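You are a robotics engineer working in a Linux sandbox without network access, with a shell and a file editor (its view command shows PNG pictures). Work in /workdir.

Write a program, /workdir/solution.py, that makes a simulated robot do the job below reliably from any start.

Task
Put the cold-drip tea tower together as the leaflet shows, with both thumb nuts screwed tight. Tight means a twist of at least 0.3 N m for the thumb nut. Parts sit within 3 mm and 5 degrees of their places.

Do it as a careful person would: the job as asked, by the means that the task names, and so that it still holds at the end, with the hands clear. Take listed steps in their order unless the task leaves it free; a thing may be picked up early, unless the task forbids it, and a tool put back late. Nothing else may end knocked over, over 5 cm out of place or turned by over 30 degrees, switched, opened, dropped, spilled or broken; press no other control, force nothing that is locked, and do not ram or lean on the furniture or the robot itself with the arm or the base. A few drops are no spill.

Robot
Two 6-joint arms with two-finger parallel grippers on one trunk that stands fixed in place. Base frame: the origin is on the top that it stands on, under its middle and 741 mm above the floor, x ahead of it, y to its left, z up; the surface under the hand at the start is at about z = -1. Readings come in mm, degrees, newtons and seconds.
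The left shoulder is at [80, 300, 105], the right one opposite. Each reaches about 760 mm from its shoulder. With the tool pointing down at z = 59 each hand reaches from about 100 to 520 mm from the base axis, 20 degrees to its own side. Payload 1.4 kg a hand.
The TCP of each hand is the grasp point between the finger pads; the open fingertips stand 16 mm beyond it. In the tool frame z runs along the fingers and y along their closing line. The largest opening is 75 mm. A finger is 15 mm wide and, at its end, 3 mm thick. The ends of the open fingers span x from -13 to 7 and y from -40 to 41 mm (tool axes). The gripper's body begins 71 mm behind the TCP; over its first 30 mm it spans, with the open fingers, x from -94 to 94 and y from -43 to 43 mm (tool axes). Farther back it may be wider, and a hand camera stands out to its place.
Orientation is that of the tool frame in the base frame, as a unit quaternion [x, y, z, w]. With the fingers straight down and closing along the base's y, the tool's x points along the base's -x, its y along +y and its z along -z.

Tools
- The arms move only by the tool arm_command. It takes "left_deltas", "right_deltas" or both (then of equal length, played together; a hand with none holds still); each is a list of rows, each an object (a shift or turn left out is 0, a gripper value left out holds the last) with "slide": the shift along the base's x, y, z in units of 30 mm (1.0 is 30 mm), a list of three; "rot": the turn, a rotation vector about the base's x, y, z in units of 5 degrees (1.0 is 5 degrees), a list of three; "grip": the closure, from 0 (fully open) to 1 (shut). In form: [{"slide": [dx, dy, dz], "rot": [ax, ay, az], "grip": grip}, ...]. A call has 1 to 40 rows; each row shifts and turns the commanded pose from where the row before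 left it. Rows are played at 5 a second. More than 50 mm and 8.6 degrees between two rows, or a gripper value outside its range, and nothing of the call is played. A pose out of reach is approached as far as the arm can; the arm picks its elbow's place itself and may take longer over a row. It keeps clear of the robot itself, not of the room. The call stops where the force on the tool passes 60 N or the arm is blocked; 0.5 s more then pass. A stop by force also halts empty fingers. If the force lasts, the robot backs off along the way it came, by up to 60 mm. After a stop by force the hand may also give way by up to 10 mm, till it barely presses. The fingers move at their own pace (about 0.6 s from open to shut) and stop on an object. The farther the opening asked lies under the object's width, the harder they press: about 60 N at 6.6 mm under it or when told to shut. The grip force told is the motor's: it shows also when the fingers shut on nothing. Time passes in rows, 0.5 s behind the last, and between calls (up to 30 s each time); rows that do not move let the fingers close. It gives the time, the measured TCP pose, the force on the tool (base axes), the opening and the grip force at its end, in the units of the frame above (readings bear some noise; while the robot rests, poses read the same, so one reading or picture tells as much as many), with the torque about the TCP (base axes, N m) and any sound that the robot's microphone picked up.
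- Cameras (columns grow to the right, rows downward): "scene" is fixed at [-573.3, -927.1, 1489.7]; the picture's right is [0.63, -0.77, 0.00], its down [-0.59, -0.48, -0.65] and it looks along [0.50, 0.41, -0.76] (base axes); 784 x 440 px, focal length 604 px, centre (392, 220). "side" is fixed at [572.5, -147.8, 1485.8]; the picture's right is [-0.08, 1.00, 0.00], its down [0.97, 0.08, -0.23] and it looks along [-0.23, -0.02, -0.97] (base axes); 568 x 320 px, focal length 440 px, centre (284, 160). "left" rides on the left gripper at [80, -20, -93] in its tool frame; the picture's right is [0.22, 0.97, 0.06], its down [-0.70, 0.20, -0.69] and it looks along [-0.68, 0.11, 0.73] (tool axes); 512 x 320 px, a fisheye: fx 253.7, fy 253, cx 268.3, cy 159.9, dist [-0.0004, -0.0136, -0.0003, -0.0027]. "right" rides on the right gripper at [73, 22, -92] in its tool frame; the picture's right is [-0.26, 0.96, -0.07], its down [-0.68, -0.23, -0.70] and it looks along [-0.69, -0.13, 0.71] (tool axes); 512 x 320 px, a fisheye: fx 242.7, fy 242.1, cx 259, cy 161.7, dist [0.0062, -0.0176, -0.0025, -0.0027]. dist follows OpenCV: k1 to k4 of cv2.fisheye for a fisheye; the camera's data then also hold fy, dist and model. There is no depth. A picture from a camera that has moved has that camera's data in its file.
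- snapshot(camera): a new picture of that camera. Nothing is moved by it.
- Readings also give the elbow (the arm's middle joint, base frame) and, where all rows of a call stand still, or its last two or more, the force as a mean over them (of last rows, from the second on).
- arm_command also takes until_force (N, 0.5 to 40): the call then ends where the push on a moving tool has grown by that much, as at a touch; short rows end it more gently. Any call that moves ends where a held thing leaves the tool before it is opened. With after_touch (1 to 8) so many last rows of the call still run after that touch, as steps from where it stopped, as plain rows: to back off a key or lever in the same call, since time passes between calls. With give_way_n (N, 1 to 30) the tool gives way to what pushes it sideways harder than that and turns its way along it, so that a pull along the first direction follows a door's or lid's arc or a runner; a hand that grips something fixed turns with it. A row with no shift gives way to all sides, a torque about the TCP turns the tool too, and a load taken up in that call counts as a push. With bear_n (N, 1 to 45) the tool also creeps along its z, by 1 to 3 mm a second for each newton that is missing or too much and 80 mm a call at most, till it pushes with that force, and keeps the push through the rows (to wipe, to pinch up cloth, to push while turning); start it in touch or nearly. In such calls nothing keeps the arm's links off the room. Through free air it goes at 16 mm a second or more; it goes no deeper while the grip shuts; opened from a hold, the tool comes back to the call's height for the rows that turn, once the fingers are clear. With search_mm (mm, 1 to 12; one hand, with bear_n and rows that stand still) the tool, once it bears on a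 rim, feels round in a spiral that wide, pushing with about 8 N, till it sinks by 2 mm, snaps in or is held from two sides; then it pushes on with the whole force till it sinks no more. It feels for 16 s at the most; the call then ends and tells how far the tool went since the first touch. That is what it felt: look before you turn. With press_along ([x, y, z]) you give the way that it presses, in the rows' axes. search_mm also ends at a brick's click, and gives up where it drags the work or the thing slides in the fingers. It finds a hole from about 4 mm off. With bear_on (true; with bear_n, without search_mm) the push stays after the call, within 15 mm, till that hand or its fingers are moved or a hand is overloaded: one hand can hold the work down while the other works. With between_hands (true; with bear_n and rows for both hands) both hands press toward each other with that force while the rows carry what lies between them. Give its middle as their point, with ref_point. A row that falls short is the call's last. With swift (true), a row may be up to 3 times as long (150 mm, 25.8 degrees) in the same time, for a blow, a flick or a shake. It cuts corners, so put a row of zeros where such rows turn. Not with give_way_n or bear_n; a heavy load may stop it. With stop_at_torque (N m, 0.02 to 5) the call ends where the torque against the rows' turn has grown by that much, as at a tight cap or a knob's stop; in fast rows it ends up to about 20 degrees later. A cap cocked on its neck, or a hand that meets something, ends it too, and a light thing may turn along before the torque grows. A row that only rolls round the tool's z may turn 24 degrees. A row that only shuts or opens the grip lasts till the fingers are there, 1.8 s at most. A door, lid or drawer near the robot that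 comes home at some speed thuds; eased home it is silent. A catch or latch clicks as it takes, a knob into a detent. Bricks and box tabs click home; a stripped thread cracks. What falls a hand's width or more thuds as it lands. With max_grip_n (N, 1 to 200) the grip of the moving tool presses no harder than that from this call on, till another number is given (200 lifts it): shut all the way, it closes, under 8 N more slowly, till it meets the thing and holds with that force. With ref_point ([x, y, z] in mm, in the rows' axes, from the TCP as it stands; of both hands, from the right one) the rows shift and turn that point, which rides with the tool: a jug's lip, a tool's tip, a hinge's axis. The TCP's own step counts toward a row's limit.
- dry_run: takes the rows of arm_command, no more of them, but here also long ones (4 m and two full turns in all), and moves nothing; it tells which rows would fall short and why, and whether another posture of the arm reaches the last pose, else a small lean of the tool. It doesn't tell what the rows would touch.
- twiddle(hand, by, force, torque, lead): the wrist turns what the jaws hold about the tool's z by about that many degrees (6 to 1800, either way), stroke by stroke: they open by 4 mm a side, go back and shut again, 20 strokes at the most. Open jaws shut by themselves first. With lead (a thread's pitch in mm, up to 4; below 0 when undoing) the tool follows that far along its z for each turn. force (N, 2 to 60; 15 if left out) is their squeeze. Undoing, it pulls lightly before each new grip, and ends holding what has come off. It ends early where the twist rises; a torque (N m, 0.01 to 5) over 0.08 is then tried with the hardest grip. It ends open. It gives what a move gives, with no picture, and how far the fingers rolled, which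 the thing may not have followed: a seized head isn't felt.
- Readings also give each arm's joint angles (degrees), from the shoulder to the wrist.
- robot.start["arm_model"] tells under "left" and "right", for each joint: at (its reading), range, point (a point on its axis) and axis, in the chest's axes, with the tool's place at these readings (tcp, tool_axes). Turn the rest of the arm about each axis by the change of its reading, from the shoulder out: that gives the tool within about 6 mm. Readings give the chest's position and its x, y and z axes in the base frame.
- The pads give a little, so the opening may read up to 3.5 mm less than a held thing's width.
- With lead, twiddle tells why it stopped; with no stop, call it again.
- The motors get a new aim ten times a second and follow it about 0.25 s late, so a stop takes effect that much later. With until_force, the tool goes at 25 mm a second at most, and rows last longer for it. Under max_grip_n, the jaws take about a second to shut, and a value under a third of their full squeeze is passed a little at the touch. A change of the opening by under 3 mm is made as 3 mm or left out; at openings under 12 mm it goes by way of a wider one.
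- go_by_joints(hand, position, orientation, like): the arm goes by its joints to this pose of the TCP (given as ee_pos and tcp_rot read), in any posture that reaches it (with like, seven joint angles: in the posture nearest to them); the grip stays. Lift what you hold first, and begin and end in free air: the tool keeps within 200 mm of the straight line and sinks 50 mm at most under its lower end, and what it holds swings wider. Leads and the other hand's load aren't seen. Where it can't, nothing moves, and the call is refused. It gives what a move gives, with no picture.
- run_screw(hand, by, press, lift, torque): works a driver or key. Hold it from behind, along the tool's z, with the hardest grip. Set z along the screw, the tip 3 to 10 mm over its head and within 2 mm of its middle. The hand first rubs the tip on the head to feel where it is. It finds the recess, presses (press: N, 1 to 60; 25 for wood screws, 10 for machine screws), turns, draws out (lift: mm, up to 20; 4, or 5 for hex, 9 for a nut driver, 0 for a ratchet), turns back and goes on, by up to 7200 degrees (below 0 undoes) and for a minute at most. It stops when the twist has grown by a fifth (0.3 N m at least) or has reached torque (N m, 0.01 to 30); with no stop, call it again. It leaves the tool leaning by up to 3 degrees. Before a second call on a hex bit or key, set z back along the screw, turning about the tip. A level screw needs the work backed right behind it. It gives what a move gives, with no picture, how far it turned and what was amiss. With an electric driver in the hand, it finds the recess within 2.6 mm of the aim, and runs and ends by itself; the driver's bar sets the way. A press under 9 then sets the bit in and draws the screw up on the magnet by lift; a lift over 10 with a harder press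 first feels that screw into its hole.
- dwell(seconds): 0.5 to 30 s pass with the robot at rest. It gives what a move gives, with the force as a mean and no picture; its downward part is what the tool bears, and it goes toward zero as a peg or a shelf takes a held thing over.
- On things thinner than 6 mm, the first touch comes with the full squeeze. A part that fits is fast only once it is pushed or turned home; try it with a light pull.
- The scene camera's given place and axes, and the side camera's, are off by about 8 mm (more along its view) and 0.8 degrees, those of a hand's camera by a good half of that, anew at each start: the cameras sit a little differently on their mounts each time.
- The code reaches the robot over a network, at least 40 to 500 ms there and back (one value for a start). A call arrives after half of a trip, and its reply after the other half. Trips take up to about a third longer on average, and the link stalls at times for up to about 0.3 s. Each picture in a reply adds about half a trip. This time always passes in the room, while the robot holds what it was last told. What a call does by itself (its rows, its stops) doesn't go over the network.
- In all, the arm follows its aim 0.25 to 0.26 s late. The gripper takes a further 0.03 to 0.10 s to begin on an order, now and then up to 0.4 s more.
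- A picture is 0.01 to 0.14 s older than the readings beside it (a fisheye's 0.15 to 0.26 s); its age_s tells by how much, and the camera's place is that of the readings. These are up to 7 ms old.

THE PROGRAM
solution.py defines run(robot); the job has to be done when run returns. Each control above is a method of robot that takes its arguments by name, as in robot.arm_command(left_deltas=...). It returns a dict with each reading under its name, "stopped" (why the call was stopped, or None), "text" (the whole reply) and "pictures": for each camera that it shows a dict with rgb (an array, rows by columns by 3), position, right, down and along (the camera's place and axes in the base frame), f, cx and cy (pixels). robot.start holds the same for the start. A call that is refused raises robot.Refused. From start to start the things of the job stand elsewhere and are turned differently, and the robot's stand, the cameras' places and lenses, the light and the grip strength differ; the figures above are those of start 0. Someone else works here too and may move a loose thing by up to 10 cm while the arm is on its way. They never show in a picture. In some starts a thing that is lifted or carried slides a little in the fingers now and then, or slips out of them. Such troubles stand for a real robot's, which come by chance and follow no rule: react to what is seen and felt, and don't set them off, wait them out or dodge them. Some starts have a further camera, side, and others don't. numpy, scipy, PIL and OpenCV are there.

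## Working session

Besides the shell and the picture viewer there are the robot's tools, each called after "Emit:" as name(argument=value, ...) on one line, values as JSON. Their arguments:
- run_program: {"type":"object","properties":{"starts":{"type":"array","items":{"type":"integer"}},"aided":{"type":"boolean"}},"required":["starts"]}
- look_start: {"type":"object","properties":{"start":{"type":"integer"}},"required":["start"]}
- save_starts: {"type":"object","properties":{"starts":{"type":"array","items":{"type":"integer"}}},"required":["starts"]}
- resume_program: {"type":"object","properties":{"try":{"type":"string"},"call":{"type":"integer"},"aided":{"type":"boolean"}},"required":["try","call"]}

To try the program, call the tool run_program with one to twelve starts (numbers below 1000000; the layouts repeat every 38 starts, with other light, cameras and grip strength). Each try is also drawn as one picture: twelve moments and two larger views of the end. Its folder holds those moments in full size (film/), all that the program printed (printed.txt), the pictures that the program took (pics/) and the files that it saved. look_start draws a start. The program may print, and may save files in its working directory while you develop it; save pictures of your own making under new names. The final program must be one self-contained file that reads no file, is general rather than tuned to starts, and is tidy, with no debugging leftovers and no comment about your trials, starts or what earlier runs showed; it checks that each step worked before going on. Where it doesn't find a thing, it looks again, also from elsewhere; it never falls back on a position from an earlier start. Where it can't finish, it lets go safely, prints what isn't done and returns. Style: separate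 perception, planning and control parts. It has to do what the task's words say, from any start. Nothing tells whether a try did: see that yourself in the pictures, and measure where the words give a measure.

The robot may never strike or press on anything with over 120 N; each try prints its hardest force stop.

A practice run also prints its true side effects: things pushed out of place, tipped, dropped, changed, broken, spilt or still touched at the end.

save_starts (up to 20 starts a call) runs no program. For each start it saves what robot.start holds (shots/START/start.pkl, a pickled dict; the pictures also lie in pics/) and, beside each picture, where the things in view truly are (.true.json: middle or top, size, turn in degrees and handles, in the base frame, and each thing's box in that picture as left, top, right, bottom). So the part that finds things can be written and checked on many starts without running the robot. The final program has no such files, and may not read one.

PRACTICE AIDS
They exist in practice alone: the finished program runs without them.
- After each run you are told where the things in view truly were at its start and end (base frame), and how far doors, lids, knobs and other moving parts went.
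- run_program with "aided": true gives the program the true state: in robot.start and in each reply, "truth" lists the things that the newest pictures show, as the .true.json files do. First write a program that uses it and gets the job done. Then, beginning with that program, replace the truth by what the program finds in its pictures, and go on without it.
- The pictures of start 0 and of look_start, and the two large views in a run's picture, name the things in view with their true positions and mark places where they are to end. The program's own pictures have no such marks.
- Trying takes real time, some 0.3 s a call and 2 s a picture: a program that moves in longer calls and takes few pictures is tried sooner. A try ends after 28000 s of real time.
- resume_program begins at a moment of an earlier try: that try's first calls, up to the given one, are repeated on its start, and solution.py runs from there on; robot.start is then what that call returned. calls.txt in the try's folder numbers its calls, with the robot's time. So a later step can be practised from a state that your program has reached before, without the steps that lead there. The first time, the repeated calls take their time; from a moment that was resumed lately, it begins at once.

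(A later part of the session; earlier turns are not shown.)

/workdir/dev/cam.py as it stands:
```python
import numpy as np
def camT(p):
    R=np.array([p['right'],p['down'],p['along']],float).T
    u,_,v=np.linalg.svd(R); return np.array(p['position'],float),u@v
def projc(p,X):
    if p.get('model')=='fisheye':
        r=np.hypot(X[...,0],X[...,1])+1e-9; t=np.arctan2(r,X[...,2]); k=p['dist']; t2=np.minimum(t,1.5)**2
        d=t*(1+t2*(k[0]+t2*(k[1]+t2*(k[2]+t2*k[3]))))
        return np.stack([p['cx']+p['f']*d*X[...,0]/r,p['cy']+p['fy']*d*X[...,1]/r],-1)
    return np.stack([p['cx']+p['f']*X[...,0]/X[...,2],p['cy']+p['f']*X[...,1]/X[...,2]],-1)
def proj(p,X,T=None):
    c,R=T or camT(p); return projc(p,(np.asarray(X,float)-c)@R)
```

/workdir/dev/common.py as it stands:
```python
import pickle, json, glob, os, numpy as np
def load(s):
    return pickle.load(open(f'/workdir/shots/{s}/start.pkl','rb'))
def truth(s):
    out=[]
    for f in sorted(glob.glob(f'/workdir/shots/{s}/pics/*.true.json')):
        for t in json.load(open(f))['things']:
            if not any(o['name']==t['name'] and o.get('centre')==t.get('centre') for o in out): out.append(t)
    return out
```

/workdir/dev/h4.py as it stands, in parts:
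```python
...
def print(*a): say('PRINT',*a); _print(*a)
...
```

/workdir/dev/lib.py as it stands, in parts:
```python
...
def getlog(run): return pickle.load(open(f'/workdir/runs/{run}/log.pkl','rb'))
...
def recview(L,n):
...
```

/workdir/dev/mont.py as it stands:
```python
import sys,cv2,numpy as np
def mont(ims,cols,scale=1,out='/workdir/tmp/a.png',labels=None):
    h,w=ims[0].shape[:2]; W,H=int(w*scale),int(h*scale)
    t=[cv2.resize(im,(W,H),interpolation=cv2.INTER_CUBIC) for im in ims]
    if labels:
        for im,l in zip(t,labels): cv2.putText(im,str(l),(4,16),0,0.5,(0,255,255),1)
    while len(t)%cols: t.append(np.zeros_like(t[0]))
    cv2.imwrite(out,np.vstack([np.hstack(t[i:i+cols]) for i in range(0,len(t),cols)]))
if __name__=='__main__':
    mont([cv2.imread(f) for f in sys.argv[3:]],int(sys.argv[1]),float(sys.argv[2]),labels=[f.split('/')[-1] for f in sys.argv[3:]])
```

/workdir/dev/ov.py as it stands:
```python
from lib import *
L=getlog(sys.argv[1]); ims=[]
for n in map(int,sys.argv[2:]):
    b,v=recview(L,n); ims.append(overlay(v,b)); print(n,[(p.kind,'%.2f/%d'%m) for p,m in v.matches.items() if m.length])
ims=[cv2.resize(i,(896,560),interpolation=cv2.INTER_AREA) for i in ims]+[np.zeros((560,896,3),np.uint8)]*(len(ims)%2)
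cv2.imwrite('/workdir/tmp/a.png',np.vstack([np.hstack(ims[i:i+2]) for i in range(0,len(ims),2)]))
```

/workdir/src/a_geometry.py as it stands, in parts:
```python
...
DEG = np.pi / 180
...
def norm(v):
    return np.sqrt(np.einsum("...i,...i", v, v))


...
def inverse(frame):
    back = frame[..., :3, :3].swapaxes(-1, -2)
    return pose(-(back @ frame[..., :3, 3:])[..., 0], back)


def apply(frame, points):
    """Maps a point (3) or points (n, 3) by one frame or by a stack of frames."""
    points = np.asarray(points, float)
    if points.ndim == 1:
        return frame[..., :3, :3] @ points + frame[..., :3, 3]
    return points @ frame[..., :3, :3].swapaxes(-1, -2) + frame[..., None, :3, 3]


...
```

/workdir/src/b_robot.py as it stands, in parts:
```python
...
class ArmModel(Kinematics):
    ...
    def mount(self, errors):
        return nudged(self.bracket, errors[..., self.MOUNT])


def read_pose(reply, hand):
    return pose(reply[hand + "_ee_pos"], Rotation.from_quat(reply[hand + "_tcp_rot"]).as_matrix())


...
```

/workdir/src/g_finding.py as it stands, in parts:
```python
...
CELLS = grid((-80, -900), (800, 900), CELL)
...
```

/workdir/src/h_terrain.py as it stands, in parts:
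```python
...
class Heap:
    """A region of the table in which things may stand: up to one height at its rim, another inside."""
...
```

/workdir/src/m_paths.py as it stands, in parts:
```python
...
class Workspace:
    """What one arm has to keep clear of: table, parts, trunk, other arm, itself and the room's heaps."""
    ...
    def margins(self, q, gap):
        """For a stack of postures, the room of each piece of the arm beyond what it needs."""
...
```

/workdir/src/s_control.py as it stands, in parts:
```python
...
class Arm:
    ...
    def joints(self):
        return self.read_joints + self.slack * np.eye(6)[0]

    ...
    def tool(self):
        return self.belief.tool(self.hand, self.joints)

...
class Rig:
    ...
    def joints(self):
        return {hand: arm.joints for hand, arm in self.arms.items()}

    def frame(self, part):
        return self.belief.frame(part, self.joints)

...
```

```bash
cd /workdir && grep -l "left the tool" runs/*/notes.txt; for f in $(grep -l "left the tool" runs/*/notes.txt); do echo == $f; grep -B2 -A2 "left the tool" $f | cut -c1-150 | head -8; done; echo; for s in 0 2 3 4 6 8 10 11; do echo "== $s"; grep "PRINT\|!!" runs/026_start$s/notes.txt | cut -c1-130 | uniq -c; done
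```

```text
runs/017_start18/notes.txt
runs/017_start7/notes.txt
runs/023_start19/notes.txt
runs/026_start2/notes.txt
runs/026_start5/notes.txt
runs/026_start8/notes.txt
== runs/017_start18/notes.txt
  look 102 l t312 gap19.3 [ 0.3  0.9 -4.0]  | shelf 82%/697 in base [  0.3   0.3 241.3] lean 0.2 err[-1.2  0.2  1.1] | base 15% err[-25.8  17.3   0.1]
  look 104 l t316 gap19.5 [-0.2 -2.1 10.6]  | shelf 18%/695 in base [  0.8  -0.3 231.8] lean 0.7 err[-0.4 -0.1 -0.8] tilt8 | base 12% err[-25.8  17.3 
  !! 105 arm_command stopped in row 11 (left hand): the held thing left the tool; the commanded pose is now the measured one ['stopped in row 11 (left
  look 106 l t320 gap0.0 [-0.1 -0.9  0.1]  | shelf 7%/595 in base [ -0.6  -0.7 187.0] lean 0.4 err[   9.9 -140.5  168.3] tilt168 | base 11% err[-25.8 
  look 108 l t324 gap0.0 [ 0.4 -3.7  4.7]  | shelf 3%/636 in base [ -3.3   0.6 146.4] lean 0.6 err[  11.5 -142.8  130.3] tilt168 | base 13% err[-25.8 
== runs/017_start7/notes.txt
  look 250 r t587 gap20.3 [-2.3 -3.7 -5.3]  | shelf 86%/678 in base [  0.4   0.1 241.1] lean 0.3 err[ 0.2 -1.2 -0.5] | base 2% err[1.0 8.6 0.3]
  look 252 r t590 gap20.3 [-2.7  3.3 14.7]  | shelf 59%/676 in base [  1.0  -0.4 236.5] lean 0.5 err[ 0.9 -1.4 -0.8] tilt2 | base 1% err[1.0 8.6 0.3]
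  !! 253 arm_command stopped in row 7 (right hand): the held thing left the tool; the commanded pose is now the measured one ['heard: thud', 'stopped 
  look 254 r t594 gap0.0 [ 0.1 -1.0  1.4]  | shelf 7%/731 in base [  3.8   0.6 211.6] lean 0.6 err[ 5.0 10.6 89.4] | base 11% err[1.0 8.6 0.3]
  look 257 r t599 gap29.0 [-2.4 -3.5 -3.8]  | shelf 14%/798 in base [  0.0   0.0 212.0] lean 0.0 err[ 1.9  8.5 89.8] | base 10% err[1.0 8.4 0.3]
== runs/023_start19/notes.txt
PRINT lid: the lid does not go in
  look 2419 r t3279 gap17.6 [ 4.6 -2.1 -0.2]  | lid 93%/419 [-141.1 -176.5   32.9] lean 1.3 err[-0.9 -1.1  0.0] tilt1 | base 99% err[ 1.6  1.2 -0.8]
  !! 2420 arm_command stopped in row 4 (right hand): the held thing left the tool; the commanded pose is now the measured one ['stopped in row 4 (righ
PRINT lid: the lid is not where it was
  look 2425 r t3291 gap0.0 [ 0.2 -0.3 -2.4]  | base 115% err[ 1.4  1.2 -0.8]
== runs/026_start2/notes.txt
  look 543 l t1050 gap48.8 [-4.7  2.6  0.3]  | nut 66%/224 [  87.9 -359.4   -1.6] lean 0.1 err[-0.4  4.2  0.3]
  look 545 l t1053 gap48.8 [-10.1   4.4  -0.5]  | nut 64%/214 [  88.9 -359.4   -1.5] lean 0.1 err[-0.6  5.2  0.5]
  !! 549 arm_command ['stopped in row 8 (left hand): the held thing left the tool; the commanded pose is now the measured one']
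PRINT second thumb nut: the nut is not where it was
  look 552 l t1071 gap0.0 [ 1.6 -1.0  1.0]  | base 86% err[1.7 3.4 1.8]
== runs/026_start5/notes.txt
  look 51 r t158 gap58.1 [-0.1  1.7  2.3]  | carafe 93%/216 [-127.9 -229.6    5.3] lean 0.0 err[ 2.7 -2.9 -0.2]
  look 54 r t163 gap39.2 [ 0.6  0.0 -3.4]  | carafe 98%/191 [-129.5 -227.7   42.3] lean 0.8 err[ 2.5 -2.2  0.7]
  !! 55 arm_command ['stopped in row 5 (right hand): the held thing left the tool; the commanded pose is now the measured one']
PRINT carafe: the right arm was stopped on its way: stopped in row 5 (right hand): the held thing left the tool; the commanded pose is now the measure
  look 58 r t175 gap0.0 [-0.3  1.2  0.4]  | base 97% err[ 1.0 -2.2 -4.6]
  look 60 r t184 gap0.0 [ 3.1 -0.1  2.7]  | base 103% err[-0.8  2.1 -4.7]
== runs/026_start8/notes.txt
  look 71 r t221 gap34.7 [5.3 4.0 0.6]  | shelf 105%/826 [  21.7 -208.1    0.2] lean 0.1 err[0.3 0.7 0.2]
  look 73 r t224 gap34.7 [-6.0 -2.6 -0.3]  | shelf 100%/718 [  21.5 -208.0    0.1] lean 0.0 err[0.3 0.4 0.2]
  !! 75 arm_command ['stopped in row 6 (right hand): the held thing left the tool; the commanded pose is now the measured one']
PRINT lower shelf: the shelf is not where it was
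  look 78 r t236 gap0.0 [6.9 4.9 3.2]  | base 86% err[ 0.2  1.5 -1.0]

== 0
      1   !! 265 arm_command ["stopped in row 9 (right hand): the force on the tool changed by as much as was asked; the commanded pose no
      1   !! 269 arm_command ["stopped in row 5 (right hand): the force on the tool changed by as much as was asked; the commanded pose no
      1   !! 273 arm_command ["stopped in row 5 (right hand): the force on the tool changed by as much as was asked; the commanded pose no
      1   !! 277 arm_command ["stopped in row 5 (right hand): the force on the tool changed by as much as was asked; the commanded pose no
      1 PRINT upper shelf: the shelf sticks above its seat
      1   !! 556 arm_command ['stopped in row 6 (right hand): the torque grew by the amount asked; the commanded pose is now the measured 
      1   !! 819 arm_command ['stopped in row 9 (left hand): the torque grew by the amount asked; the commanded pose is now the measured o
      1 PRINT The tower is complete.
== 2
      1   !! 110 arm_command ["stopped in row 10 (right hand): the force on the tool changed by as much as was asked; the commanded pose n
      1   !! 515 arm_command ['stopped in row 5 (right hand): the torque grew by the amount asked; the commanded pose is now the measured 
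      1   !! 549 arm_command ['stopped in row 8 (left hand): the held thing left the tool; the commanded pose is now the measured one']
      1 PRINT second thumb nut: the nut is not where it was
      1   !! 734 arm_command ['stopped in row 9 (left hand): the torque grew by the amount asked; the commanded pose is now the measured o
      1 PRINT The tower is complete.
== 3
      1   !! 408 arm_command ['stopped in row 3 (right hand): the torque grew by the amount asked; the commanded pose is now the measured 
      1   !! 490 arm_command ['stopped in row 3 (right hand): the torque grew by the amount asked; the commanded pose is now the measured 
      1 PRINT second thumb nut: a pose is out of the left arm's reach
      1 PRINT lid: the lid is not where it was
      1 PRINT The tower is complete.
== 4
      1   !! 442 arm_command ['stopped in row 6 (right hand): the torque grew by the amount asked; the commanded pose is now the measured 
      1   !! 630 arm_command ['stopped in row 3 (left hand): the torque grew by the amount asked; the commanded pose is now the measured o
      1 PRINT The tower is complete.
== 6
      1 PRINT upper shelf: a move is out of the left arm's reach
      1   !! 489 arm_command ['stopped in row 4 (right hand): the torque grew by the amount asked; the commanded pose is now the measured 
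      1   !! 664 arm_command ['stopped in row 10 (left hand): the torque grew by the amount asked; the commanded pose is now the measured 
      1 PRINT The tower is complete.
== 8
      1   !! 75 arm_command ['stopped in row 6 (right hand): the held thing left the tool; the commanded pose is now the measured one']
      1 PRINT lower shelf: the shelf is not where it was
      1   !! 429 arm_command ['stopped in row 7 (right hand): the torque grew by the amount asked; the commanded pose is now the measured 
      1   !! 589 arm_command ['stopped in row 10 (left hand): the torque grew by the amount asked; the commanded pose is now the measured 
      1 PRINT The tower is complete.
== 10
      6 PRINT carafe: the carafe does not go in
      1   !! 1053 arm_command ['stopped in row 4 (right hand): the torque grew by the amount asked; the commanded pose is now the measured
      2 PRINT second thumb nut: a pose is out of the left arm's reach
      1 PRINT second thumb nut: the base is not where it was
      2 PRINT second thumb nut: a pose is out of the left arm's reach
      1   !! 1394 arm_command ['stopped in row 5 (right hand): the torque grew by the amount asked; the commanded pose is now the measured
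      1 PRINT The tower is complete.
== 11
      1 PRINT leaf press: the press is not where it was
      1 PRINT first thumb nut: the fingers did not close properly on the nut
      6 PRINT first thumb nut: a move is out of the right arm's reach
      1 PRINT Giving up: a move is out of the right arm's reach
      1 PRINT While clearing the hands: a move is out of the right arm's reach
      1 PRINT Not done: first thumb nut, second thumb nut, tall beaker, lid
```

```bash
cd /workdir/dev && cat > t2.py <<'E'
from lib import *
for run,n,h in (('023_start19',2420,'right'),('026_start2',549,'left'),('026_start5',55,'right'),('026_start8',75,'right')):
    L=getlog(run); print(run)
    for i in range(n-4,n+2):
        nm,k,o=L[i]
        if h+'_ee_pos' in o:
            P=read_pose(o,h); print(' ',i,nm,len(k.get(h+'_deltas',[])),'t',o['time'],P[:3,3],P[:3,2],'gap',o[h+'_finger_gap'],o[h+'_gripper_force'],k.get('max_grip_n'))
        if i in(n-1,n,n+1): print('     ',[(t['name'][-6:],t['centre'],t.get('tilt')) for t in o.get('truth',[]) if norm(np.array(t['centre'][:2])-P[:2,3])<70])
E
python t2.py; cd ..; grep -B6 -A3 "lid is not where" runs/026_start3/notes.txt | cut -c1-150;  grep -B4 -A3 "press is not where" runs/026_start11/notes.txt | cut -c1-150
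```

```text
023_start19
  2416 arm_command 4 t 3271.1 [390.1  17.5 366. ] [ 0.59  0.61 -0.53] gap 17.6 57.8 None
  2418 arm_command 27 t 3278.6 [ 311.5 -211.    72. ] [ 0.26  0.83 -0.5 ] gap 17.6 57.8 None
      [('ut lid', [312.0, -200.0, 49.0], 1)]
  2420 arm_command 11 t 3281.2 [ 306.  -211.3   59.1] [ 0.24  0.83 -0.5 ] gap 0.0 44.4 None
      [('ut lid', [299.0, -199.0, 14.0], 0)]
  2421 arm_command 4 t 3282.6 [ 315.9 -214.2   43.3] [ 0.29  0.81 -0.51] gap 0.0 44.5 None
      [('ut lid', [299.0, -199.0, 14.0], 0)]
026_start2
  546 arm_command 1 t 1054.6 [627.3  79.4  10.3] [ 0.58 -0.16 -0.8 ] gap 48.8 0.0 None
  547 arm_command 1 t 1055.5 [626.2  81.6   9.7] [ 0.57 -0.16 -0.8 ] gap 48.8 0.1 None
  548 arm_command 1 t 1056.6 [626.6  81.4  10.3] [ 0.57 -0.16 -0.8 ] gap 26.8 52.3 200
      [('mb nut', [629.0, 73.0, 10.0], 0)]
  549 arm_command 8 t 1059.3 [627.   81.1  47.1] [ 0.58 -0.15 -0.8 ] gap 0.0 39.7 None
      [('mb nut', [622.0, 74.0, 10.0], 0)]
  550 arm_command 17 t 1063.4 [576.3  94.4 106.5] [ 0.58 -0.16 -0.8 ] gap 0.0 39.5 None
      [('mb nut', [622.0, 74.0, 10.0], 0)]
026_start5
  52 arm_command 1 t 160.9 [ 383.3 -328.4   75.5] [ 0.36 -0.69 -0.63] gap 39.2 28.9 30
  53 arm_command 8 t 163.1 [ 382.1 -328.3  111.3] [ 0.36 -0.69 -0.63] gap 39.2 28.8 None
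      [('carafe', [381.0, -331.0, 72.0], 0)]
  55 arm_command 40 t 168.4 [ 398.6 -306.6  167.2] [ 0.53 -0.64 -0.55] gap 0.0 0.0 None
      [('carafe', [405.0, -372.0, 22.0], 90)]
  56 arm_command 12 t 171.4 [ 398.7 -306.6  223.1] [ 0.53 -0.64 -0.55] gap 0.0 24.2 None
      [('carafe', [405.0, -372.0, 22.0], 90)]
026_start8
  72 arm_command 7 t 223.8 [508.  -56.8  17.9] [ 0.48  0.12 -0.87] gap 34.7 0.1 None
  74 arm_command 1 t 225.9 [509.1 -55.8  18.5] [ 0.48  0.12 -0.87] gap 21.4 58.1 200
      [(' shelf', [518.0, -80.0, 4.0], 0)]
  75 arm_command 8 t 228.3 [508.7 -55.9  41.6] [ 0.48  0.12 -0.87] gap 0.0 44.5 None
      [(' shelf', [517.0, -82.0, 3.0], 0)]
  76 arm_command 12 t 231.5 [509.2 -55.8  99.9] [ 0.48  0.12 -0.87] gap 0.0 44.7 None
      [(' shelf', [517.0, -82.0, 3.0], 0)]
CHECKPOINT 10 837
STEP lid t1454 cpu110
pick left tilt 45 cost 2.1 
  look 841 l t1468 gap36.3 [0.2 1.3 2.6]  | lid 97%/394 [-161.4 -291.9   -0.4] lean 0.1 err[-1.7  2.3  0.5]
  look 844 l t1472 gap36.3 [-0.2  4.0  0.7]  | lid 87%/455 [-161.2 -292.2   -0.4] lean 0.1 err[-1.5  2.0  0.5]
  look 846 l t1475 gap36.3 [0.1 1.8 1.1]  | lid 42%/454 [-161.2 -292.2   -0.4] lean 0.1 err[-1.5  2.0  0.5]
PRINT lid: the lid is not where it was
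  look 850 l t1484 gap36.3 [-3.2  1.4 -2.0]  | base 84% err[-1.8  2.0  0.8]
  look 853 r t1498 gap73.9 [ 1.9 -1.2  1.2]  | base 114% err[-2.2  2.1  0.8]
  look 855 r t1502 gap73.9 [ 2.4 -0.6  3.4]  | base 110% err[-2.4  2.2  0.8]
STEP leaf press t288 cpu46
pick left tilt 45 cost 1.0 
  look 125 l t295 gap32.8 [-2.2  6.9 -3.0]  | press 120%/42 [-464.6  -24.5    0.4] lean 0.1 err[ 0.7 -0.8 -0.4]
  look 128 l t299 gap32.8 [-1.2  5.8 -1.4]  | press 10%/415 [-464.6  -24.5    0.4] lean 0.1 err[ 4.7 61.2 -0.4]
PRINT leaf press: the press is not where it was
  look 132 r t316 gap75.0 [ 0.6 -1.3  0.5] 
  look 134 r t320 gap75.0 [-0.2 -3.6 -2.3]  | base 117% err[ 1.0 -0.1 -1.2]
  look 136 r t325 gap75.0 [1.7 0.2 3.2]  | base 83% err[ 1.0 -0.1 -1.3]
```

```bash
cd /workdir && grep -B9 -A2 "did not close properly" runs/026_start11/notes.txt | cut -c1-150; echo; grep -m1 -B5 -A3 "out of the" runs/026_start3/notes.txt | cut -c1-150; echo; grep -B4 -A1 "out of the\|base is not" runs/026_start10/notes.txt | cut -c1-150;  echo; grep -m1 -B4 -A1 "out of the" runs/026_start6/notes.txt | cut -c1-150; echo;  grep -m1 -B4 -A1 "out of the" runs/026_start12/notes.txt | cut -c1-150; echo; grep -m1 -B6 "not where" runs/026_start9/notes.txt | cut -c1-150; echo;  grep -m1 -B16 "sticks" runs/026_start0/notes.txt | grep look| cut -c1-150
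```

```text
   turn_freely True h4.4 gap24.5 2 | 129
  look 327 r t684 gap39.5 [-6.2 -4.5 -4.8]  | base 11% err[ 1.4  0.1 -1.3]
   turn_freely True h4.0 gap24.8 6 | 7
  look 333 r t697 gap38.8 [-7.3 -3.1 -3.8]  | base 11% err[ 1.4  1.2 -1.3]
   turn_freely True h3.5 gap23.0 7 | 249
  look 340 r t711 gap39.0 [-8.2 -3.5 -4.9]  | base 0% err[ 2.1  1.1 -1.3]
   turn_freely True h3.2 gap23.0 7 | 113
  look 347 r t725 gap39.0 [-7.3 -3.6 -4.0]  | base 39% err[ 2.3  2.1 -1.2]
  look 353 r t731 gap39.0 [-5.8 -4.6 -3.2]  | base 0% err[ 4.0  3.0 -1.1]
PRINT first thumb nut: the fingers did not close properly on the nut
PRINT first thumb nut: a move is out of the right arm's reach
PRINT first thumb nut: a move is out of the right arm's reach

  look 523 l t975 gap26.9 [ 0.2  0.7 -3.8]  | nut 85%/135 [ 74.9   0.9 269.9] lean 0.9 err[-2.0  3.7  2.1] tilt1 | base 62% err[-1.8  2.6  0.8]
  look 528 l t981 gap26.9 [-2.5  0.4 -3.5]  | nut 79%/137 [ 75.0   0.5 242.1] lean 0.0 err[-2.1  3.3  1.3] | base 67% err[-1.8  2.6  0.8]
  look 530 l t984 gap26.9 [ 2.6 -0.6  3.8]  | nut 87%/134 [ 73.9   0.6 232.6] lean 0.2 err[-2.4  3.5  1.5]
  look 532 l t985 gap26.7 [-0.4  0.4  6.9]  | nut 75%/136 [ 74.1   0.5 232.5] lean 0.5 err[-2.3  3.1  1.4]
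  look 535 l t991 gap42.7 [-2.3  0.7 -5.1]  | nut 85%/223 [ 75.3   0.2 232.5] lean 0.2 err[-1.0  3.0  1.3]
PRINT second thumb nut: a pose is out of the left arm's reach
  look 541 r t1008 gap38.2 [1.1 1.1 1.8]  | base 81%/216 [0.0 0.0 0.0] lean 0.0 err[-1.9  2.2  0.7] | base 81% err[-1.9  2.2  0.7]
  look 543 r t1011 gap38.2 [-0.9 -4.5  0.0]  | base 86%/243 [0.0 0.0 0.0] lean 0.0 err[-2.1  2.3  0.7] | base 86% err[-2.1  2.3  0.7]
  look 545 r t1013 gap38.2 [-0.9 -5.0 -0.3]  | base 90%/185 [0.0 0.0 0.0] lean 0.0 err[-1.9  2.2  0.6] | base 90% err[-1.9  2.2  0.6]

  look 1140 l t1930 gap27.8 [ 0.0  1.5 -0.7]  | nut 64%/163 [ 75.3  -1.0 242.3] lean 0.2 err[-1.8  2.2  1.1] tilt1 | base 75% err[-0.5 -0.9  0.0]
  look 1142 l t1933 gap27.8 [-3.5  7.3 -5.0]  | nut 77%/163 [ 76.3  -2.5 234.0] lean 0.6 err[-1.8  2.4  0.6] | base 77% err[-0.6 -0.3  0.0]
  look 1144 l t1936 gap27.8 [ 1.7  0.2 13.4]  | nut 74%/160 [ 76.1  -1.9 233.7] lean 0.6 err[-1.9  1.6  0.2] | base 85% err[-0.8 -0.6  0.0]
  look 1147 l t1942 gap42.7 [ 1.5  0.1 -1.8]  | nut 77%/170 [ 74.6  -0.0 233.3] lean 0.6 err[-0.3 -0.4 -0.2] | base 81% err[-0.6 -0.4  0.0]
PRINT second thumb nut: a pose is out of the left arm's reach
  look 1153 r t1962 gap38.9 [0.1 0.4 2.1]  | base 107%/371 [0.0 0.0 0.0] lean 0.0 err[-0.4 -0.4 -0.0] | base 107% err[-0.4 -0.4 -0.0]
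  look 1155 r t1965 gap38.9 [ 5.3 -2.8  0.6]  | base 114%/176 [0.0 0.0 0.0] lean 0.0 err[-0.6 -0.3 -0.0] | base 114% err[-0.6 -0.3 -0.0]
  look 1157 r t1967 gap38.9 [ 5.1 -2.1  1.0]  | base 116%/92 [0.0 0.0 0.0] lean 0.0 err[-0.5 -0.7 -0.0] | base 116% err[-0.5 -0.7 -0.0]
  look 1162 r t1975 gap38.6 [-3.7  2.2 -0.5]  | base 110% err[-0.4 -0.8 -0.0]
PRINT second thumb nut: a pose is out of the left arm's reach
  look 1167 l t1991 gap38.6 [ 0.1 -0.6  3.1]  | base 43%/152 [0.0 0.0 0.0] lean 0.0 err[-1.1 -1.1 -0.1] | base 43% err[-1.1 -1.1 -0.1]
PRINT second thumb nut: the base is not where it was
  look 1170 l t2004 gap38.6 [0.4 1.5 1.2] 
--
  look 1180 r t2034 gap38.6 [-5.0  1.6 -1.0]  | base 98%/372 [0.0 0.0 0.0] lean 0.0 err[-0.3 -1.2 -0.0] | base 98% err[-0.3 -1.2 -0.0]
  look 1182 r t2037 gap38.6 [ 0.5 -0.5  0.4]  | base 115%/179 [0.0 0.0 0.0] lean 0.0 err[-0.7 -0.8  0.0] | base 115% err[-0.7 -0.8  0.0]
  look 1184 r t2040 gap38.6 [ 3.0 -2.9 -0.3]  | base 114%/93 [0.0 0.0 0.0] lean 0.0 err[-0.9 -0.7  0.0] | base 114% err[-0.9 -0.7  0.0]
  look 1189 r t2047 gap38.6 [-4.5  2.3 -0.1]  | base 112% err[ 0.3 -0.8  0.0]
PRINT second thumb nut: a pose is out of the left arm's reach
  look 1193 r t2054 gap38.6 [0.0 0.1 2.3]  | base 105%/365 [0.0 0.0 0.0] lean 0.0 err[ 0.3 -0.9 -0.0] | base 105% err[ 0.3 -0.9 -0.0]
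  look 1195 r t2057 gap38.6 [ 6.7 -3.4  0.7]  | base 114%/180 [0.0 0.0 0.0] lean 0.0 err[ 0.2 -0.7  0.0] | base 114% err[ 0.2 -0.7  0.0]
  look 1197 r t2060 gap38.6 [ 4.0 -2.6  0.5]  | base 116%/96 [0.0 0.0 0.0] lean 0.0 err[ 0.2 -0.6  0.0] | base 116% err[ 0.2 -0.6  0.0]
  look 1203 r t2069 gap38.6 [-4.9  3.5 -0.5]  | base 110% err[ 0.3 -1.0 -0.0]
PRINT second thumb nut: a pose is out of the left arm's reach
  look 1208 l t2086 gap38.6 [-2.7  1.8  2.1]  | base 58%/161 [0.0 0.0 0.0] lean 0.0 err[ 0.1 -1.3 -0.0] | base 58% err[ 0.1 -1.3 -0.0]

  look 218 l t536 gap34.0 [-0.3  1.4  1.3]  | shelf 98%/834 [327.1 -99.3  -0.4] lean 0.1 err[ 0.1 -0.9 -0.7] | base 88% err[-0.5 -1.0 -0.1]
  look 220 l t540 gap34.0 [-1.8  1.0  1.2]  | shelf 100%/746 [327.6 -99.3  -0.4] lean 0.1 err[-0.0 -0.4 -0.6] | base 81% err[-0.5 -1.0  0.0]
  look 225 l t547 gap20.2 [ 0.3  0.9 -3.1]  | shelf 95%/719 [326.1 -98.0  37.1] lean 0.3 err[ 0.5 -0.7  0.1] | base 88% err[-0.6 -1.0  0.1]
  look 227 l t555 gap20.0 [ 3.8 -6.3  4.5]  | shelf 88%/739 [ -2.0   0.0 256.1] lean 4.4 err[-0.1 -1.0  0.2] tilt4 | base 77% err[-0.6 -0.4  0.1]
PRINT upper shelf: a move is out of the left arm's reach
  look 229 l t565 gap19.7 [-1.2  2.4 -0.2]  | shelf 101%/737 [287.4  -8.2  38.3] lean 0.2 err[-1.0  0.3  0.3]

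  look 126 l t258 gap39.2 [2.3 0.1 1.0]  | carafe 77%/163 [-21.2 190.6  39.8] lean 8.6 err[ 0.5 -1.1 -0.8] tilt10 | base 86% err[ 3.3 -6.3 -3.4]
  look 128 l t262 gap39.2 [-0.1 -1.8  0.8]  | carafe 93%/172 [-25.8 189.0   8.0] lean 0.5 err[ 0.2 -2.0 -0.4] tilt1 | base 80% err[ 3.3 -6.4 -3.1]
  look 130 l t264 gap39.2 [ 0.2 -0.9  2.3]  | carafe 93%/173 [-29.1 187.8   3.3] lean 0.8 err[ 0.1 -1.0 -0.7] | base 80% err[ 3.1 -6.7 -3.0]
  look 133 l t269 gap51.0 [-2.3 -2.0 -2.4]  | carafe 141%/160 [-28.9 187.3   3.1] lean 0.1 err[ 0.2 -1.7 -0.9] | base 83% err[ 3.1 -6.7 -2.9]
PRINT carafe: a move is out of the left arm's reach
PRINT carafe: a move is out of the left arm's reach

  look 209 r t399 gap38.8 [ 0.0 -0.5  2.2]  | carafe 29%/161 [-241.9 -150.3   11.4] lean 0.6 err[ 4.7 12.2 -5.6] tilt36 | base 55% err[ 0.9  2.1 -6.6]
  look 211 r t403 gap38.8 [ 2.3 -0.8  3.0]  | carafe 28%/165 [-240.1 -151.5    7.1] lean 0.4 err[ 5.2 12.1 -6.8] tilt36 | base 56% err[ 0.8  2.1 -6.6]
  look 214 r t409 gap51.7 [-0.4 -0.3 -3.0]  | carafe 20%/170 [-240.1 -151.7    6.8] lean 0.3 err[ -5.7 -22.6  15.0] tilt90 | base 61% err[ 0.8  2.1 -6
  look 216 r t416 gap51.7 [-4.0  0.9 -1.6]  | carafe 6%/240 [-240.2 -151.8    6.8] lean 0.3 err[ -5.7 -22.6  14.9] tilt90
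  look 218 r t420 gap51.7 [-6.4  1.2 -0.8]  | carafe 11%/238 [-240.5 -151.9    6.8] lean 0.3 err[ -5.7 -22.6  14.7] tilt90 | base 24% err[ 0.8  2.3 -6
  look 220 r t428 gap51.7 [-1.9 -0.4 -2.1]  | carafe 4%/204 [-245.7 -158.4    6.8] lean 0.3 err[ -5.7 -22.6  14.6] tilt90 | base 86% err[-0.5  9.8 -6.
PRINT carafe: the carafe is not where it was

  look 256 r t700 gap21.2 [-0.3  1.7  1.1]  | shelf 88%/519 [ -0.6   0.0 247.3] lean 0.4 err[ 0.9 -3.0 -0.4] | base 117% err[ 1.5 -2.3 -1.2]
  look 260 r t704 gap21.2 [ 0.4 -1.5 -4.3]  | shelf 86%/519 [  0.5  -0.4 242.6] lean 0.2 err[ 0.7 -2.7 -0.2] | base 117% err[ 1.5 -2.3 -1.2]
  look 262 r t707 gap21.2 [0.5 2.9 3.2]  | shelf 86%/519 [  0.1  -0.1 242.2] lean 0.2 err[ 0.2 -2.0 -0.6] | base 117% err[ 1.5 -2.3 -1.2]
  look 264 r t710 gap21.0 [-1.4  1.9  2.8]  | shelf 91%/529 [  0.0   0.9 232.8] lean 2.1 err[ 0.2 -2.1 -0.0] tilt3 | base 117% err[ 1.5 -2.3 -1.2]
  look 266 r t714 gap21.0 [-5.6 -2.5  6.5]  | shelf 89%/485 [  0.2   0.5 224.1] lean 0.4 err[ 1.0 -2.0 -0.8] tilt1 | base 99% err[ 2.3 -1.6 -1.2]
  look 268 r t716 gap21.0 [ 0.2 -2.9 -0.8]  | shelf 94%/520 [  0.7   0.8 224.5] lean 1.0 err[ 0.6 -2.2 -0.4] tilt1 | base 117% err[ 2.3 -1.7 -1.2]
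  look 270 r t720 gap21.0 [-4.3 -3.5  5.8]  | shelf 88%/489 [  0.1   0.6 223.9] lean 0.6 err[ 1.1 -1.7 -1.0] tilt1 | base 88% err[ 2.2 -1.3 -1.2]
  look 272 r t722 gap21.0 [-1.7 -2.6 -4.2]  | shelf 89%/524 [  0.7   0.7 224.4] lean 0.9 err[ 0.5 -1.9 -0.5] tilt1 | base 117% err[ 2.2 -1.4 -1.2]
  look 274 r t725 gap21.0 [-3.7 -3.7  5.4]  | shelf 91%/488 [  0.2   0.3 223.9] lean 0.4 err[ 1.4 -1.1 -1.1] tilt1 | base 86% err[ 2.6 -1.0 -1.2]
  look 276 r t728 gap21.0 [-0.2 -4.0 -2.0]  | shelf 86%/515 [  1.0   1.0 224.4] lean 1.1 err[ 0.7 -1.8 -0.6] tilt2 | base 117% err[ 1.6 -1.0 -1.2]
  look 278 r t731 gap21.0 [-3.7 -1.7  5.9]  | shelf 87%/484 [  0.3  -0.2 223.9] lean 0.5 err[ 1.6 -1.7 -1.0] tilt2 | base 98% err[ 2.0 -2.1 -1.2]
  look 280 r t734 gap21.0 [-0.4 -2.1 -5.0]  | shelf 88%/526 [  0.6  -0.8 244.9] lean 0.3 err[ 0.1 -2.3  0.3] tilt1 | base 117% err[ 2.0 -2.1 -1.2]
```

```bash
cd /workdir && sed -n 1,99p src/b_robot.py; sed -n 1,200p src/a_geometry.py | grep "^def \|^import\|^from\|^[A-Z]"
```

```text
# =============================================================================
# Model of the robot
# =============================================================================

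class Kinematics:
    """Closed-form kinematics of one arm; joints are stacked along the last axis."""

    SHOULDER = np.array([20.0, 0.0, 105.0])
    UPPER_ARM = np.array([0.0, 0.0, 264.0])
    FOREARM = np.array([245.0, 0.0, 60.0])
    WRIST = np.array([0.0, 0.0, -74.0])
    TOOL = np.array([44.0, 0.0, 166.3])
    FLIP = np.diag([-1.0, 1.0, -1.0])
    LOW = np.array([-146, -86, 4, -87, -80, -116]) * DEG
    HIGH = np.array([146, 116, 172, 87, 80, 116]) * DEG

    def __init__(self, hand):
        self.foot = np.array([60.0, 300.0 if hand == "left" else -300.0, 0.0])

    def frames(self, q):
        """Frames of upper arm, forearm, wrist, hand motor and tool."""
        q = np.moveaxis(np.asarray(q, float), -1, 0)
        swivel = turn_about(EZ, q[0])
        upper = swivel @ turn_about(EY, q[1])
        fore = swivel @ turn_about(EY, q[1] + q[2] - np.pi / 2)
        wrist = swivel @ turn_about(EY, q[1] + q[2] + q[3] - np.pi)
        motor = wrist @ turn_about(-EX, q[4])
        tool = motor @ turn_about(-EZ, q[5]) @ self.FLIP
        shoulder = self.foot + swivel @ self.SHOULDER
        elbow = shoulder + upper @ self.UPPER_ARM
        hinge = elbow + fore @ self.FOREARM
        centre = hinge + wrist @ self.WRIST
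        return (pose(shoulder, upper), pose(elbow, fore), pose(hinge, wrist),
                pose(centre, motor), pose(centre + tool @ self.TOOL, tool))

    def tool(self, q):
        return self.frames(q)[-1]

    def axes(self, q):
        """A point on each joint's axis, the axes, and the links' frames."""
        upper, fore, wrist, motor, tool = frames = self.frames(q)
        zero = 0 * tool[..., :3, 3]
        points = [self.foot + zero] + [f[..., :3, 3] for f in (upper, fore, wrist, motor, motor)]
        axes = [EZ + zero] + 3 * [upper[..., :3, 1]] + [-wrist[..., :3, 0], tool[..., :3, 2]]
        return np.stack(points, -2), np.stack(axes, -2), frames

    def jacobian(self, q):
        points, axes, frames = self.axes(q)
        slide = np.cross(axes, frames[-1][..., None, :3, 3] - points)
        return np.concatenate([slide, axes], -1).swapaxes(-1, -2)

    def solve(self, tool):
        """Joints for tool poses, and their room to the limits (below 0: out of reach)."""
        rotation = tool[..., :3, :3]
        centre = tool[..., :3, 3] - rotation @ self.TOOL - self.foot
        swivel = np.arctan2(centre[..., 1], centre[..., 0])
        m = turn_about(EZ, -swivel) @ rotation @ self.FLIP
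        pitch = np.arctan2(m[..., 0, 2], m[..., 2, 2])
        side = np.arcsin(np.clip(m[..., 1, 2], -1, 1))
        roll = -np.arctan2(m[..., 1, 0], m[..., 1, 1])
        radius = np.hypot(centre[..., 0], centre[..., 1])
        out = radius - self.SHOULDER[0] - self.WRIST[2] * np.sin(pitch)
        up = centre[..., 2] - self.SHOULDER[2] - self.WRIST[2] * np.cos(pitch)
        a, b = norm(self.UPPER_ARM), norm(self.FOREARM)
        cosine = (out ** 2 + up ** 2 - a * a - b * b) / (2 * a * b)
        bend = np.arccos(np.clip(cosine, -1, 1))
        lift = np.arctan2(out, up) - np.arctan2(b * np.sin(bend), a + b * np.cos(bend))
        elbow = bend + np.arctan2(self.FOREARM[2], self.FOREARM[0])
        q = np.stack([swivel, lift, elbow, wrap(pitch + np.pi - lift - elbow), side, roll], -1)
        room = np.minimum(q - self.LOW, self.HIGH - q).min(-1)
        room = np.minimum(room, (bend - 12 * DEG) / 2 - np.maximum(cosine - 1, 0))
        return q, np.minimum(room, (radius - 70) / 200)


class ArmModel(Kinematics):
    """Where tool and camera truly are, given the joints as read and the arm's errors."""

    OFFSET, FLEX, STAND, MOUNT, DRIFT = (slice(i, i + 6) for i in range(0, 30, 6))
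    USUAL = np.r_[np.zeros(6), np.array([0, 0.05, 0.05, 0.36, 0.38, 0]) * DEG,
                  0, 0, 0, 0, -0.95 * DEG, 0, np.zeros(12)]
    SPREAD = np.r_[np.array([0.6, 0.6, 0.7, 2.2, 1.8, 1.8]) * DEG,
                   np.array([0, 0.015, 0.03, 0.06, 0.12, 0]) * DEG,
                   3, 3, 3, np.array([0.15, 0.35, 0.05]) * DEG,
                   6, 3, 6, np.array([0.3, 0.3, 0.2]) * DEG,
                   np.array([0.07, 0.05, 0.05, 0.09, 0.1, 0.1]) * DEG]
    PLAY = np.array([0.12, 0, 0, 0.11, 0.13, 0.03]) * DEG
    MASSES = [(1.47, (0, 0, 130)), (0.98, (122, 0, 54)), (0.47, (54, 0, -60)),
              (0.40, (0, 0, -5)), (0.65, (-35, 0, -95))]

    def __init__(self, hand, start):
        super().__init__(hand)
        self.rest = read_pose(start, hand)
        self.rest_joints = self.solve(self.rest)[0]
        self.rest_load = self.load(self.rest_joints)
        self.bracket = inverse(self.rest) @ camera_pose(start["pictures"][hand])

    def load(self, q):
Units are mm, radians and newtons.  Poses are 4x4 matrices in the base frame.
The file has these parts: geometry, models (robot and kit), perception,
import collections
import copy
import functools
import itertools
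import time
import cv2
import numpy as np
from scipy import ndimage
from scipy.optimize import linear_sum_assignment
from scipy.spatial.transform import Rotation
HANDS = ("left", "right")
DEG = np.pi / 180
EX, EY, EZ = np.eye(3)
def other_hand(hand):
def norm(v):
def unit(v):
def wrap(angle, period=2 * np.pi):
def corner_distance(a, b):
def turn(vector):
def turn_about(axis, angle):
def turn_vector(rotation):
def pose(position=(0, 0, 0), rotation=np.eye(3)):
def upright(position, yaw=0.0):
def inverse(frame):
def apply(frame, points):
def shifted(frame, shift):
def nudged(frame, step):
def step_between(start, end):
def swung(frame, pivot, vector):
def yaw_of(frame):
def lean_of(frame):
def tool_rotation(heading, tilt, roll=0.0):
```

```bash
cd /workdir/dev && grep -B26 "did not close properly" ../runs/026_start11/notes.txt | head -17 | cut -c1-120; python ov.py 026_start11 308 321 327 353 2>&1 | cut -c1-250; cat > t3.py <<'E'
from lib import *
L=getlog('026_start0')
for n in (266,270):
    b,v=recview(L,n); T=b.tool('right',v.joints['right']); B=b.frame(b.base); s=b.scale
    print(T[:3,:3].T)
    for nm,p in (('rod',(75,0,238)),('rod',(-75,0,238)),('knob',(0,0,199))): print(nm,apply(inverse(T)@B,np.array(p)*s))
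    sp=Workspace(b,[Heap(np.zeros(CELLS.shape[:2],bool),0,0)],'right',v.joints); print(sp.margins(v.joints['right'][None],21),v.joints['right']/DEG, b.mount('right')[:3,3])
for i in range(263,272):
    o=L[i][2]
    if 'right_moment' in o: print(i,o['right_wrist_force'],o['right_moment'],o['right_ee_pos'])
E
python t3.py
```

```text
  look 271 l t566 gap40.0 [-1.8  1.3 -3.7]  | nut 104%/244 [-74.9  -0.2 232.0] lean 0.4 err[ 0.7 -0.4 -0.2] | base 105% 
  look 275 r t578 gap39.0 [7.4 4.2 3.0]  | base 29% err[ 2.4  0.7 -0.9]
  look 277 r t582 gap39.0 [6.8 4.3 3.8]  | base 25% err[ 2.2  0.2 -1.0]
   turn_freely True h7.1 gap24.8 11 | 277
  look 283 r t594 gap38.8 [-6.3 -2.1 -4.1]  | base 23% err[ 1.7  0.7 -1.1]
   turn_freely True h6.7 gap23.0 13 | 163
  look 289 r t607 gap39.0 [-6.5 -3.4 -4.1]  | base 5% err[ 1.4  0.4 -1.1]
   turn_freely True h6.3 gap24.2 8 | 38
  look 295 r t619 gap39.2 [-7.1 -3.3 -4.3]  | base 20% err[ 2.0  0.8 -1.2]
   turn_freely True h6.0 gap24.8 9 | 276
  look 302 r t632 gap38.8 [-7.8 -3.1 -4.7]  | base 19% err[ 1.6  0.6 -1.2]
   turn_freely True h5.6 gap23.0 13 | 161
  look 309 r t646 gap39.0 [-1.5 -0.7 -1.9]  | base 13% err[ 1.6  0.4 -1.2]
   turn_freely True h5.2 gap23.0 7 | 26
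  look 314 r t658 gap39.0 [-7.2 -3.6 -4.7]  | base 19% err[ 1.3  1.2 -1.2]
   turn_freely True h4.8 gap23.2 9 | 253
  look 320 r t670 gap39.2 [-5.9 -4.1 -2.6]  | base 18% err[ 2.1  0.3 -1.2]
Traceback (most recent call last):
  File "/workdir/dev/ov.py", line 4, in <module>
    b,v=recview(L,n); ims.append(overlay(v,b)); print(n,[(p.kind,'%.2f/%d'%m) for p,m in v.matches.items() if m.length])
        ~~~~~~~^^^^^
  File "/workdir/dev/lib.py", line 18, in recview
    d=L[n][2]['rec']; b=Belief(L[0][2]); b.covariance*=0; v=logview(L,n)
      ~~~~~~~^^^^^^^
KeyError: 'rec'
[[-0.73 -0.47 -0.49]
 [-0.54  0.84  0.01]
 [ 0.41  0.28 -0.87]]
rod [ 57.93   5.97 -28.03]
rod [-62.69 -56.51  39.53]
knob [ 17.09 -25.76  40.05]
[[ 25.66  40.34  65.36  80.99  22.45 962.  ]] [ 58.07 -21.9   94.99  76.37  12.32  17.86] [ 79.72  23.24 -99.42]
[[-0.73 -0.47 -0.5 ]
 [-0.54  0.84  0.01]
 [ 0.41  0.27 -0.87]]
rod [ 57.83   5.87 -28.76]
rod [-62.47 -56.41  39.56]
knob [ 17.29 -25.61  39.63]
[[ 25.33  39.97  64.73  80.97  22.6  962.  ]] [ 58.47 -21.94  95.17  76.19  12.8   18.23] [ 79.72  23.24 -99.42]
263 [-1.4, 1.9, 2.8] [-0.06, 0.03, -0.03] [196.9, -122.7, 259.8]
265 [-5.6, -2.5, 6.5] [-0.25, -0.12, -0.14] [197.9, -121.9, 251.1]
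267 [0.2, -2.9, -0.8] [-0.11, 0.06, -0.04] [197.0, -121.0, 251.5]
269 [-4.3, -3.5, 5.8] [-0.22, -0.15, -0.08] [197.5, -121.4, 251.0]
271 [-1.7, -2.6, -4.2] [0.03, -0.09, -0.03] [197.8, -121.0, 251.7]
```

```bash
cd /workdir/dev && python ov.py 026_start11 275 353 2>&1 | cut -c1-250; cp ../tmp/a.png ../tmp/a9.png; python ov.py 026_start0 264 270; python -c "
import cv2,numpy as np
cv2.imwrite('/workdir/tmp/a.png',np.vstack([cv2.imread('/workdir/tmp/a9.png'),cv2.imread('/workdir/tmp/a.png')]))"
```

```text
275 [('base', '0.30/68'), ('shelf', '0.81/499'), ('shelf', '0.49/42'), ('board', '0.66/48'), ('sleeve', '0.75/118'), ('sleeve', '1.00/72'), ('short beaker', '1.17/124'), ('press', '0.82/152'), ('nut', '0.75/200')]
353 [('base', '0.00/45'), ('shelf', '0.92/220'), ('shelf', '0.43/59'), ('board', '0.28/34'), ('sleeve', '0.76/142'), ('sleeve', '0.91/123'), ('short beaker', '0.95/113'), ('press', '0.65/242'), ('nut', '0.71/175')]
264 [('base', '1.17/22'), ('shelf', '0.70/17'), ('shelf', '0.92/529'), ('board', '0.69/166')]
270 [('base', '0.89/75'), ('shelf', '0.88/489'), ('board', '0.73/167')]
```

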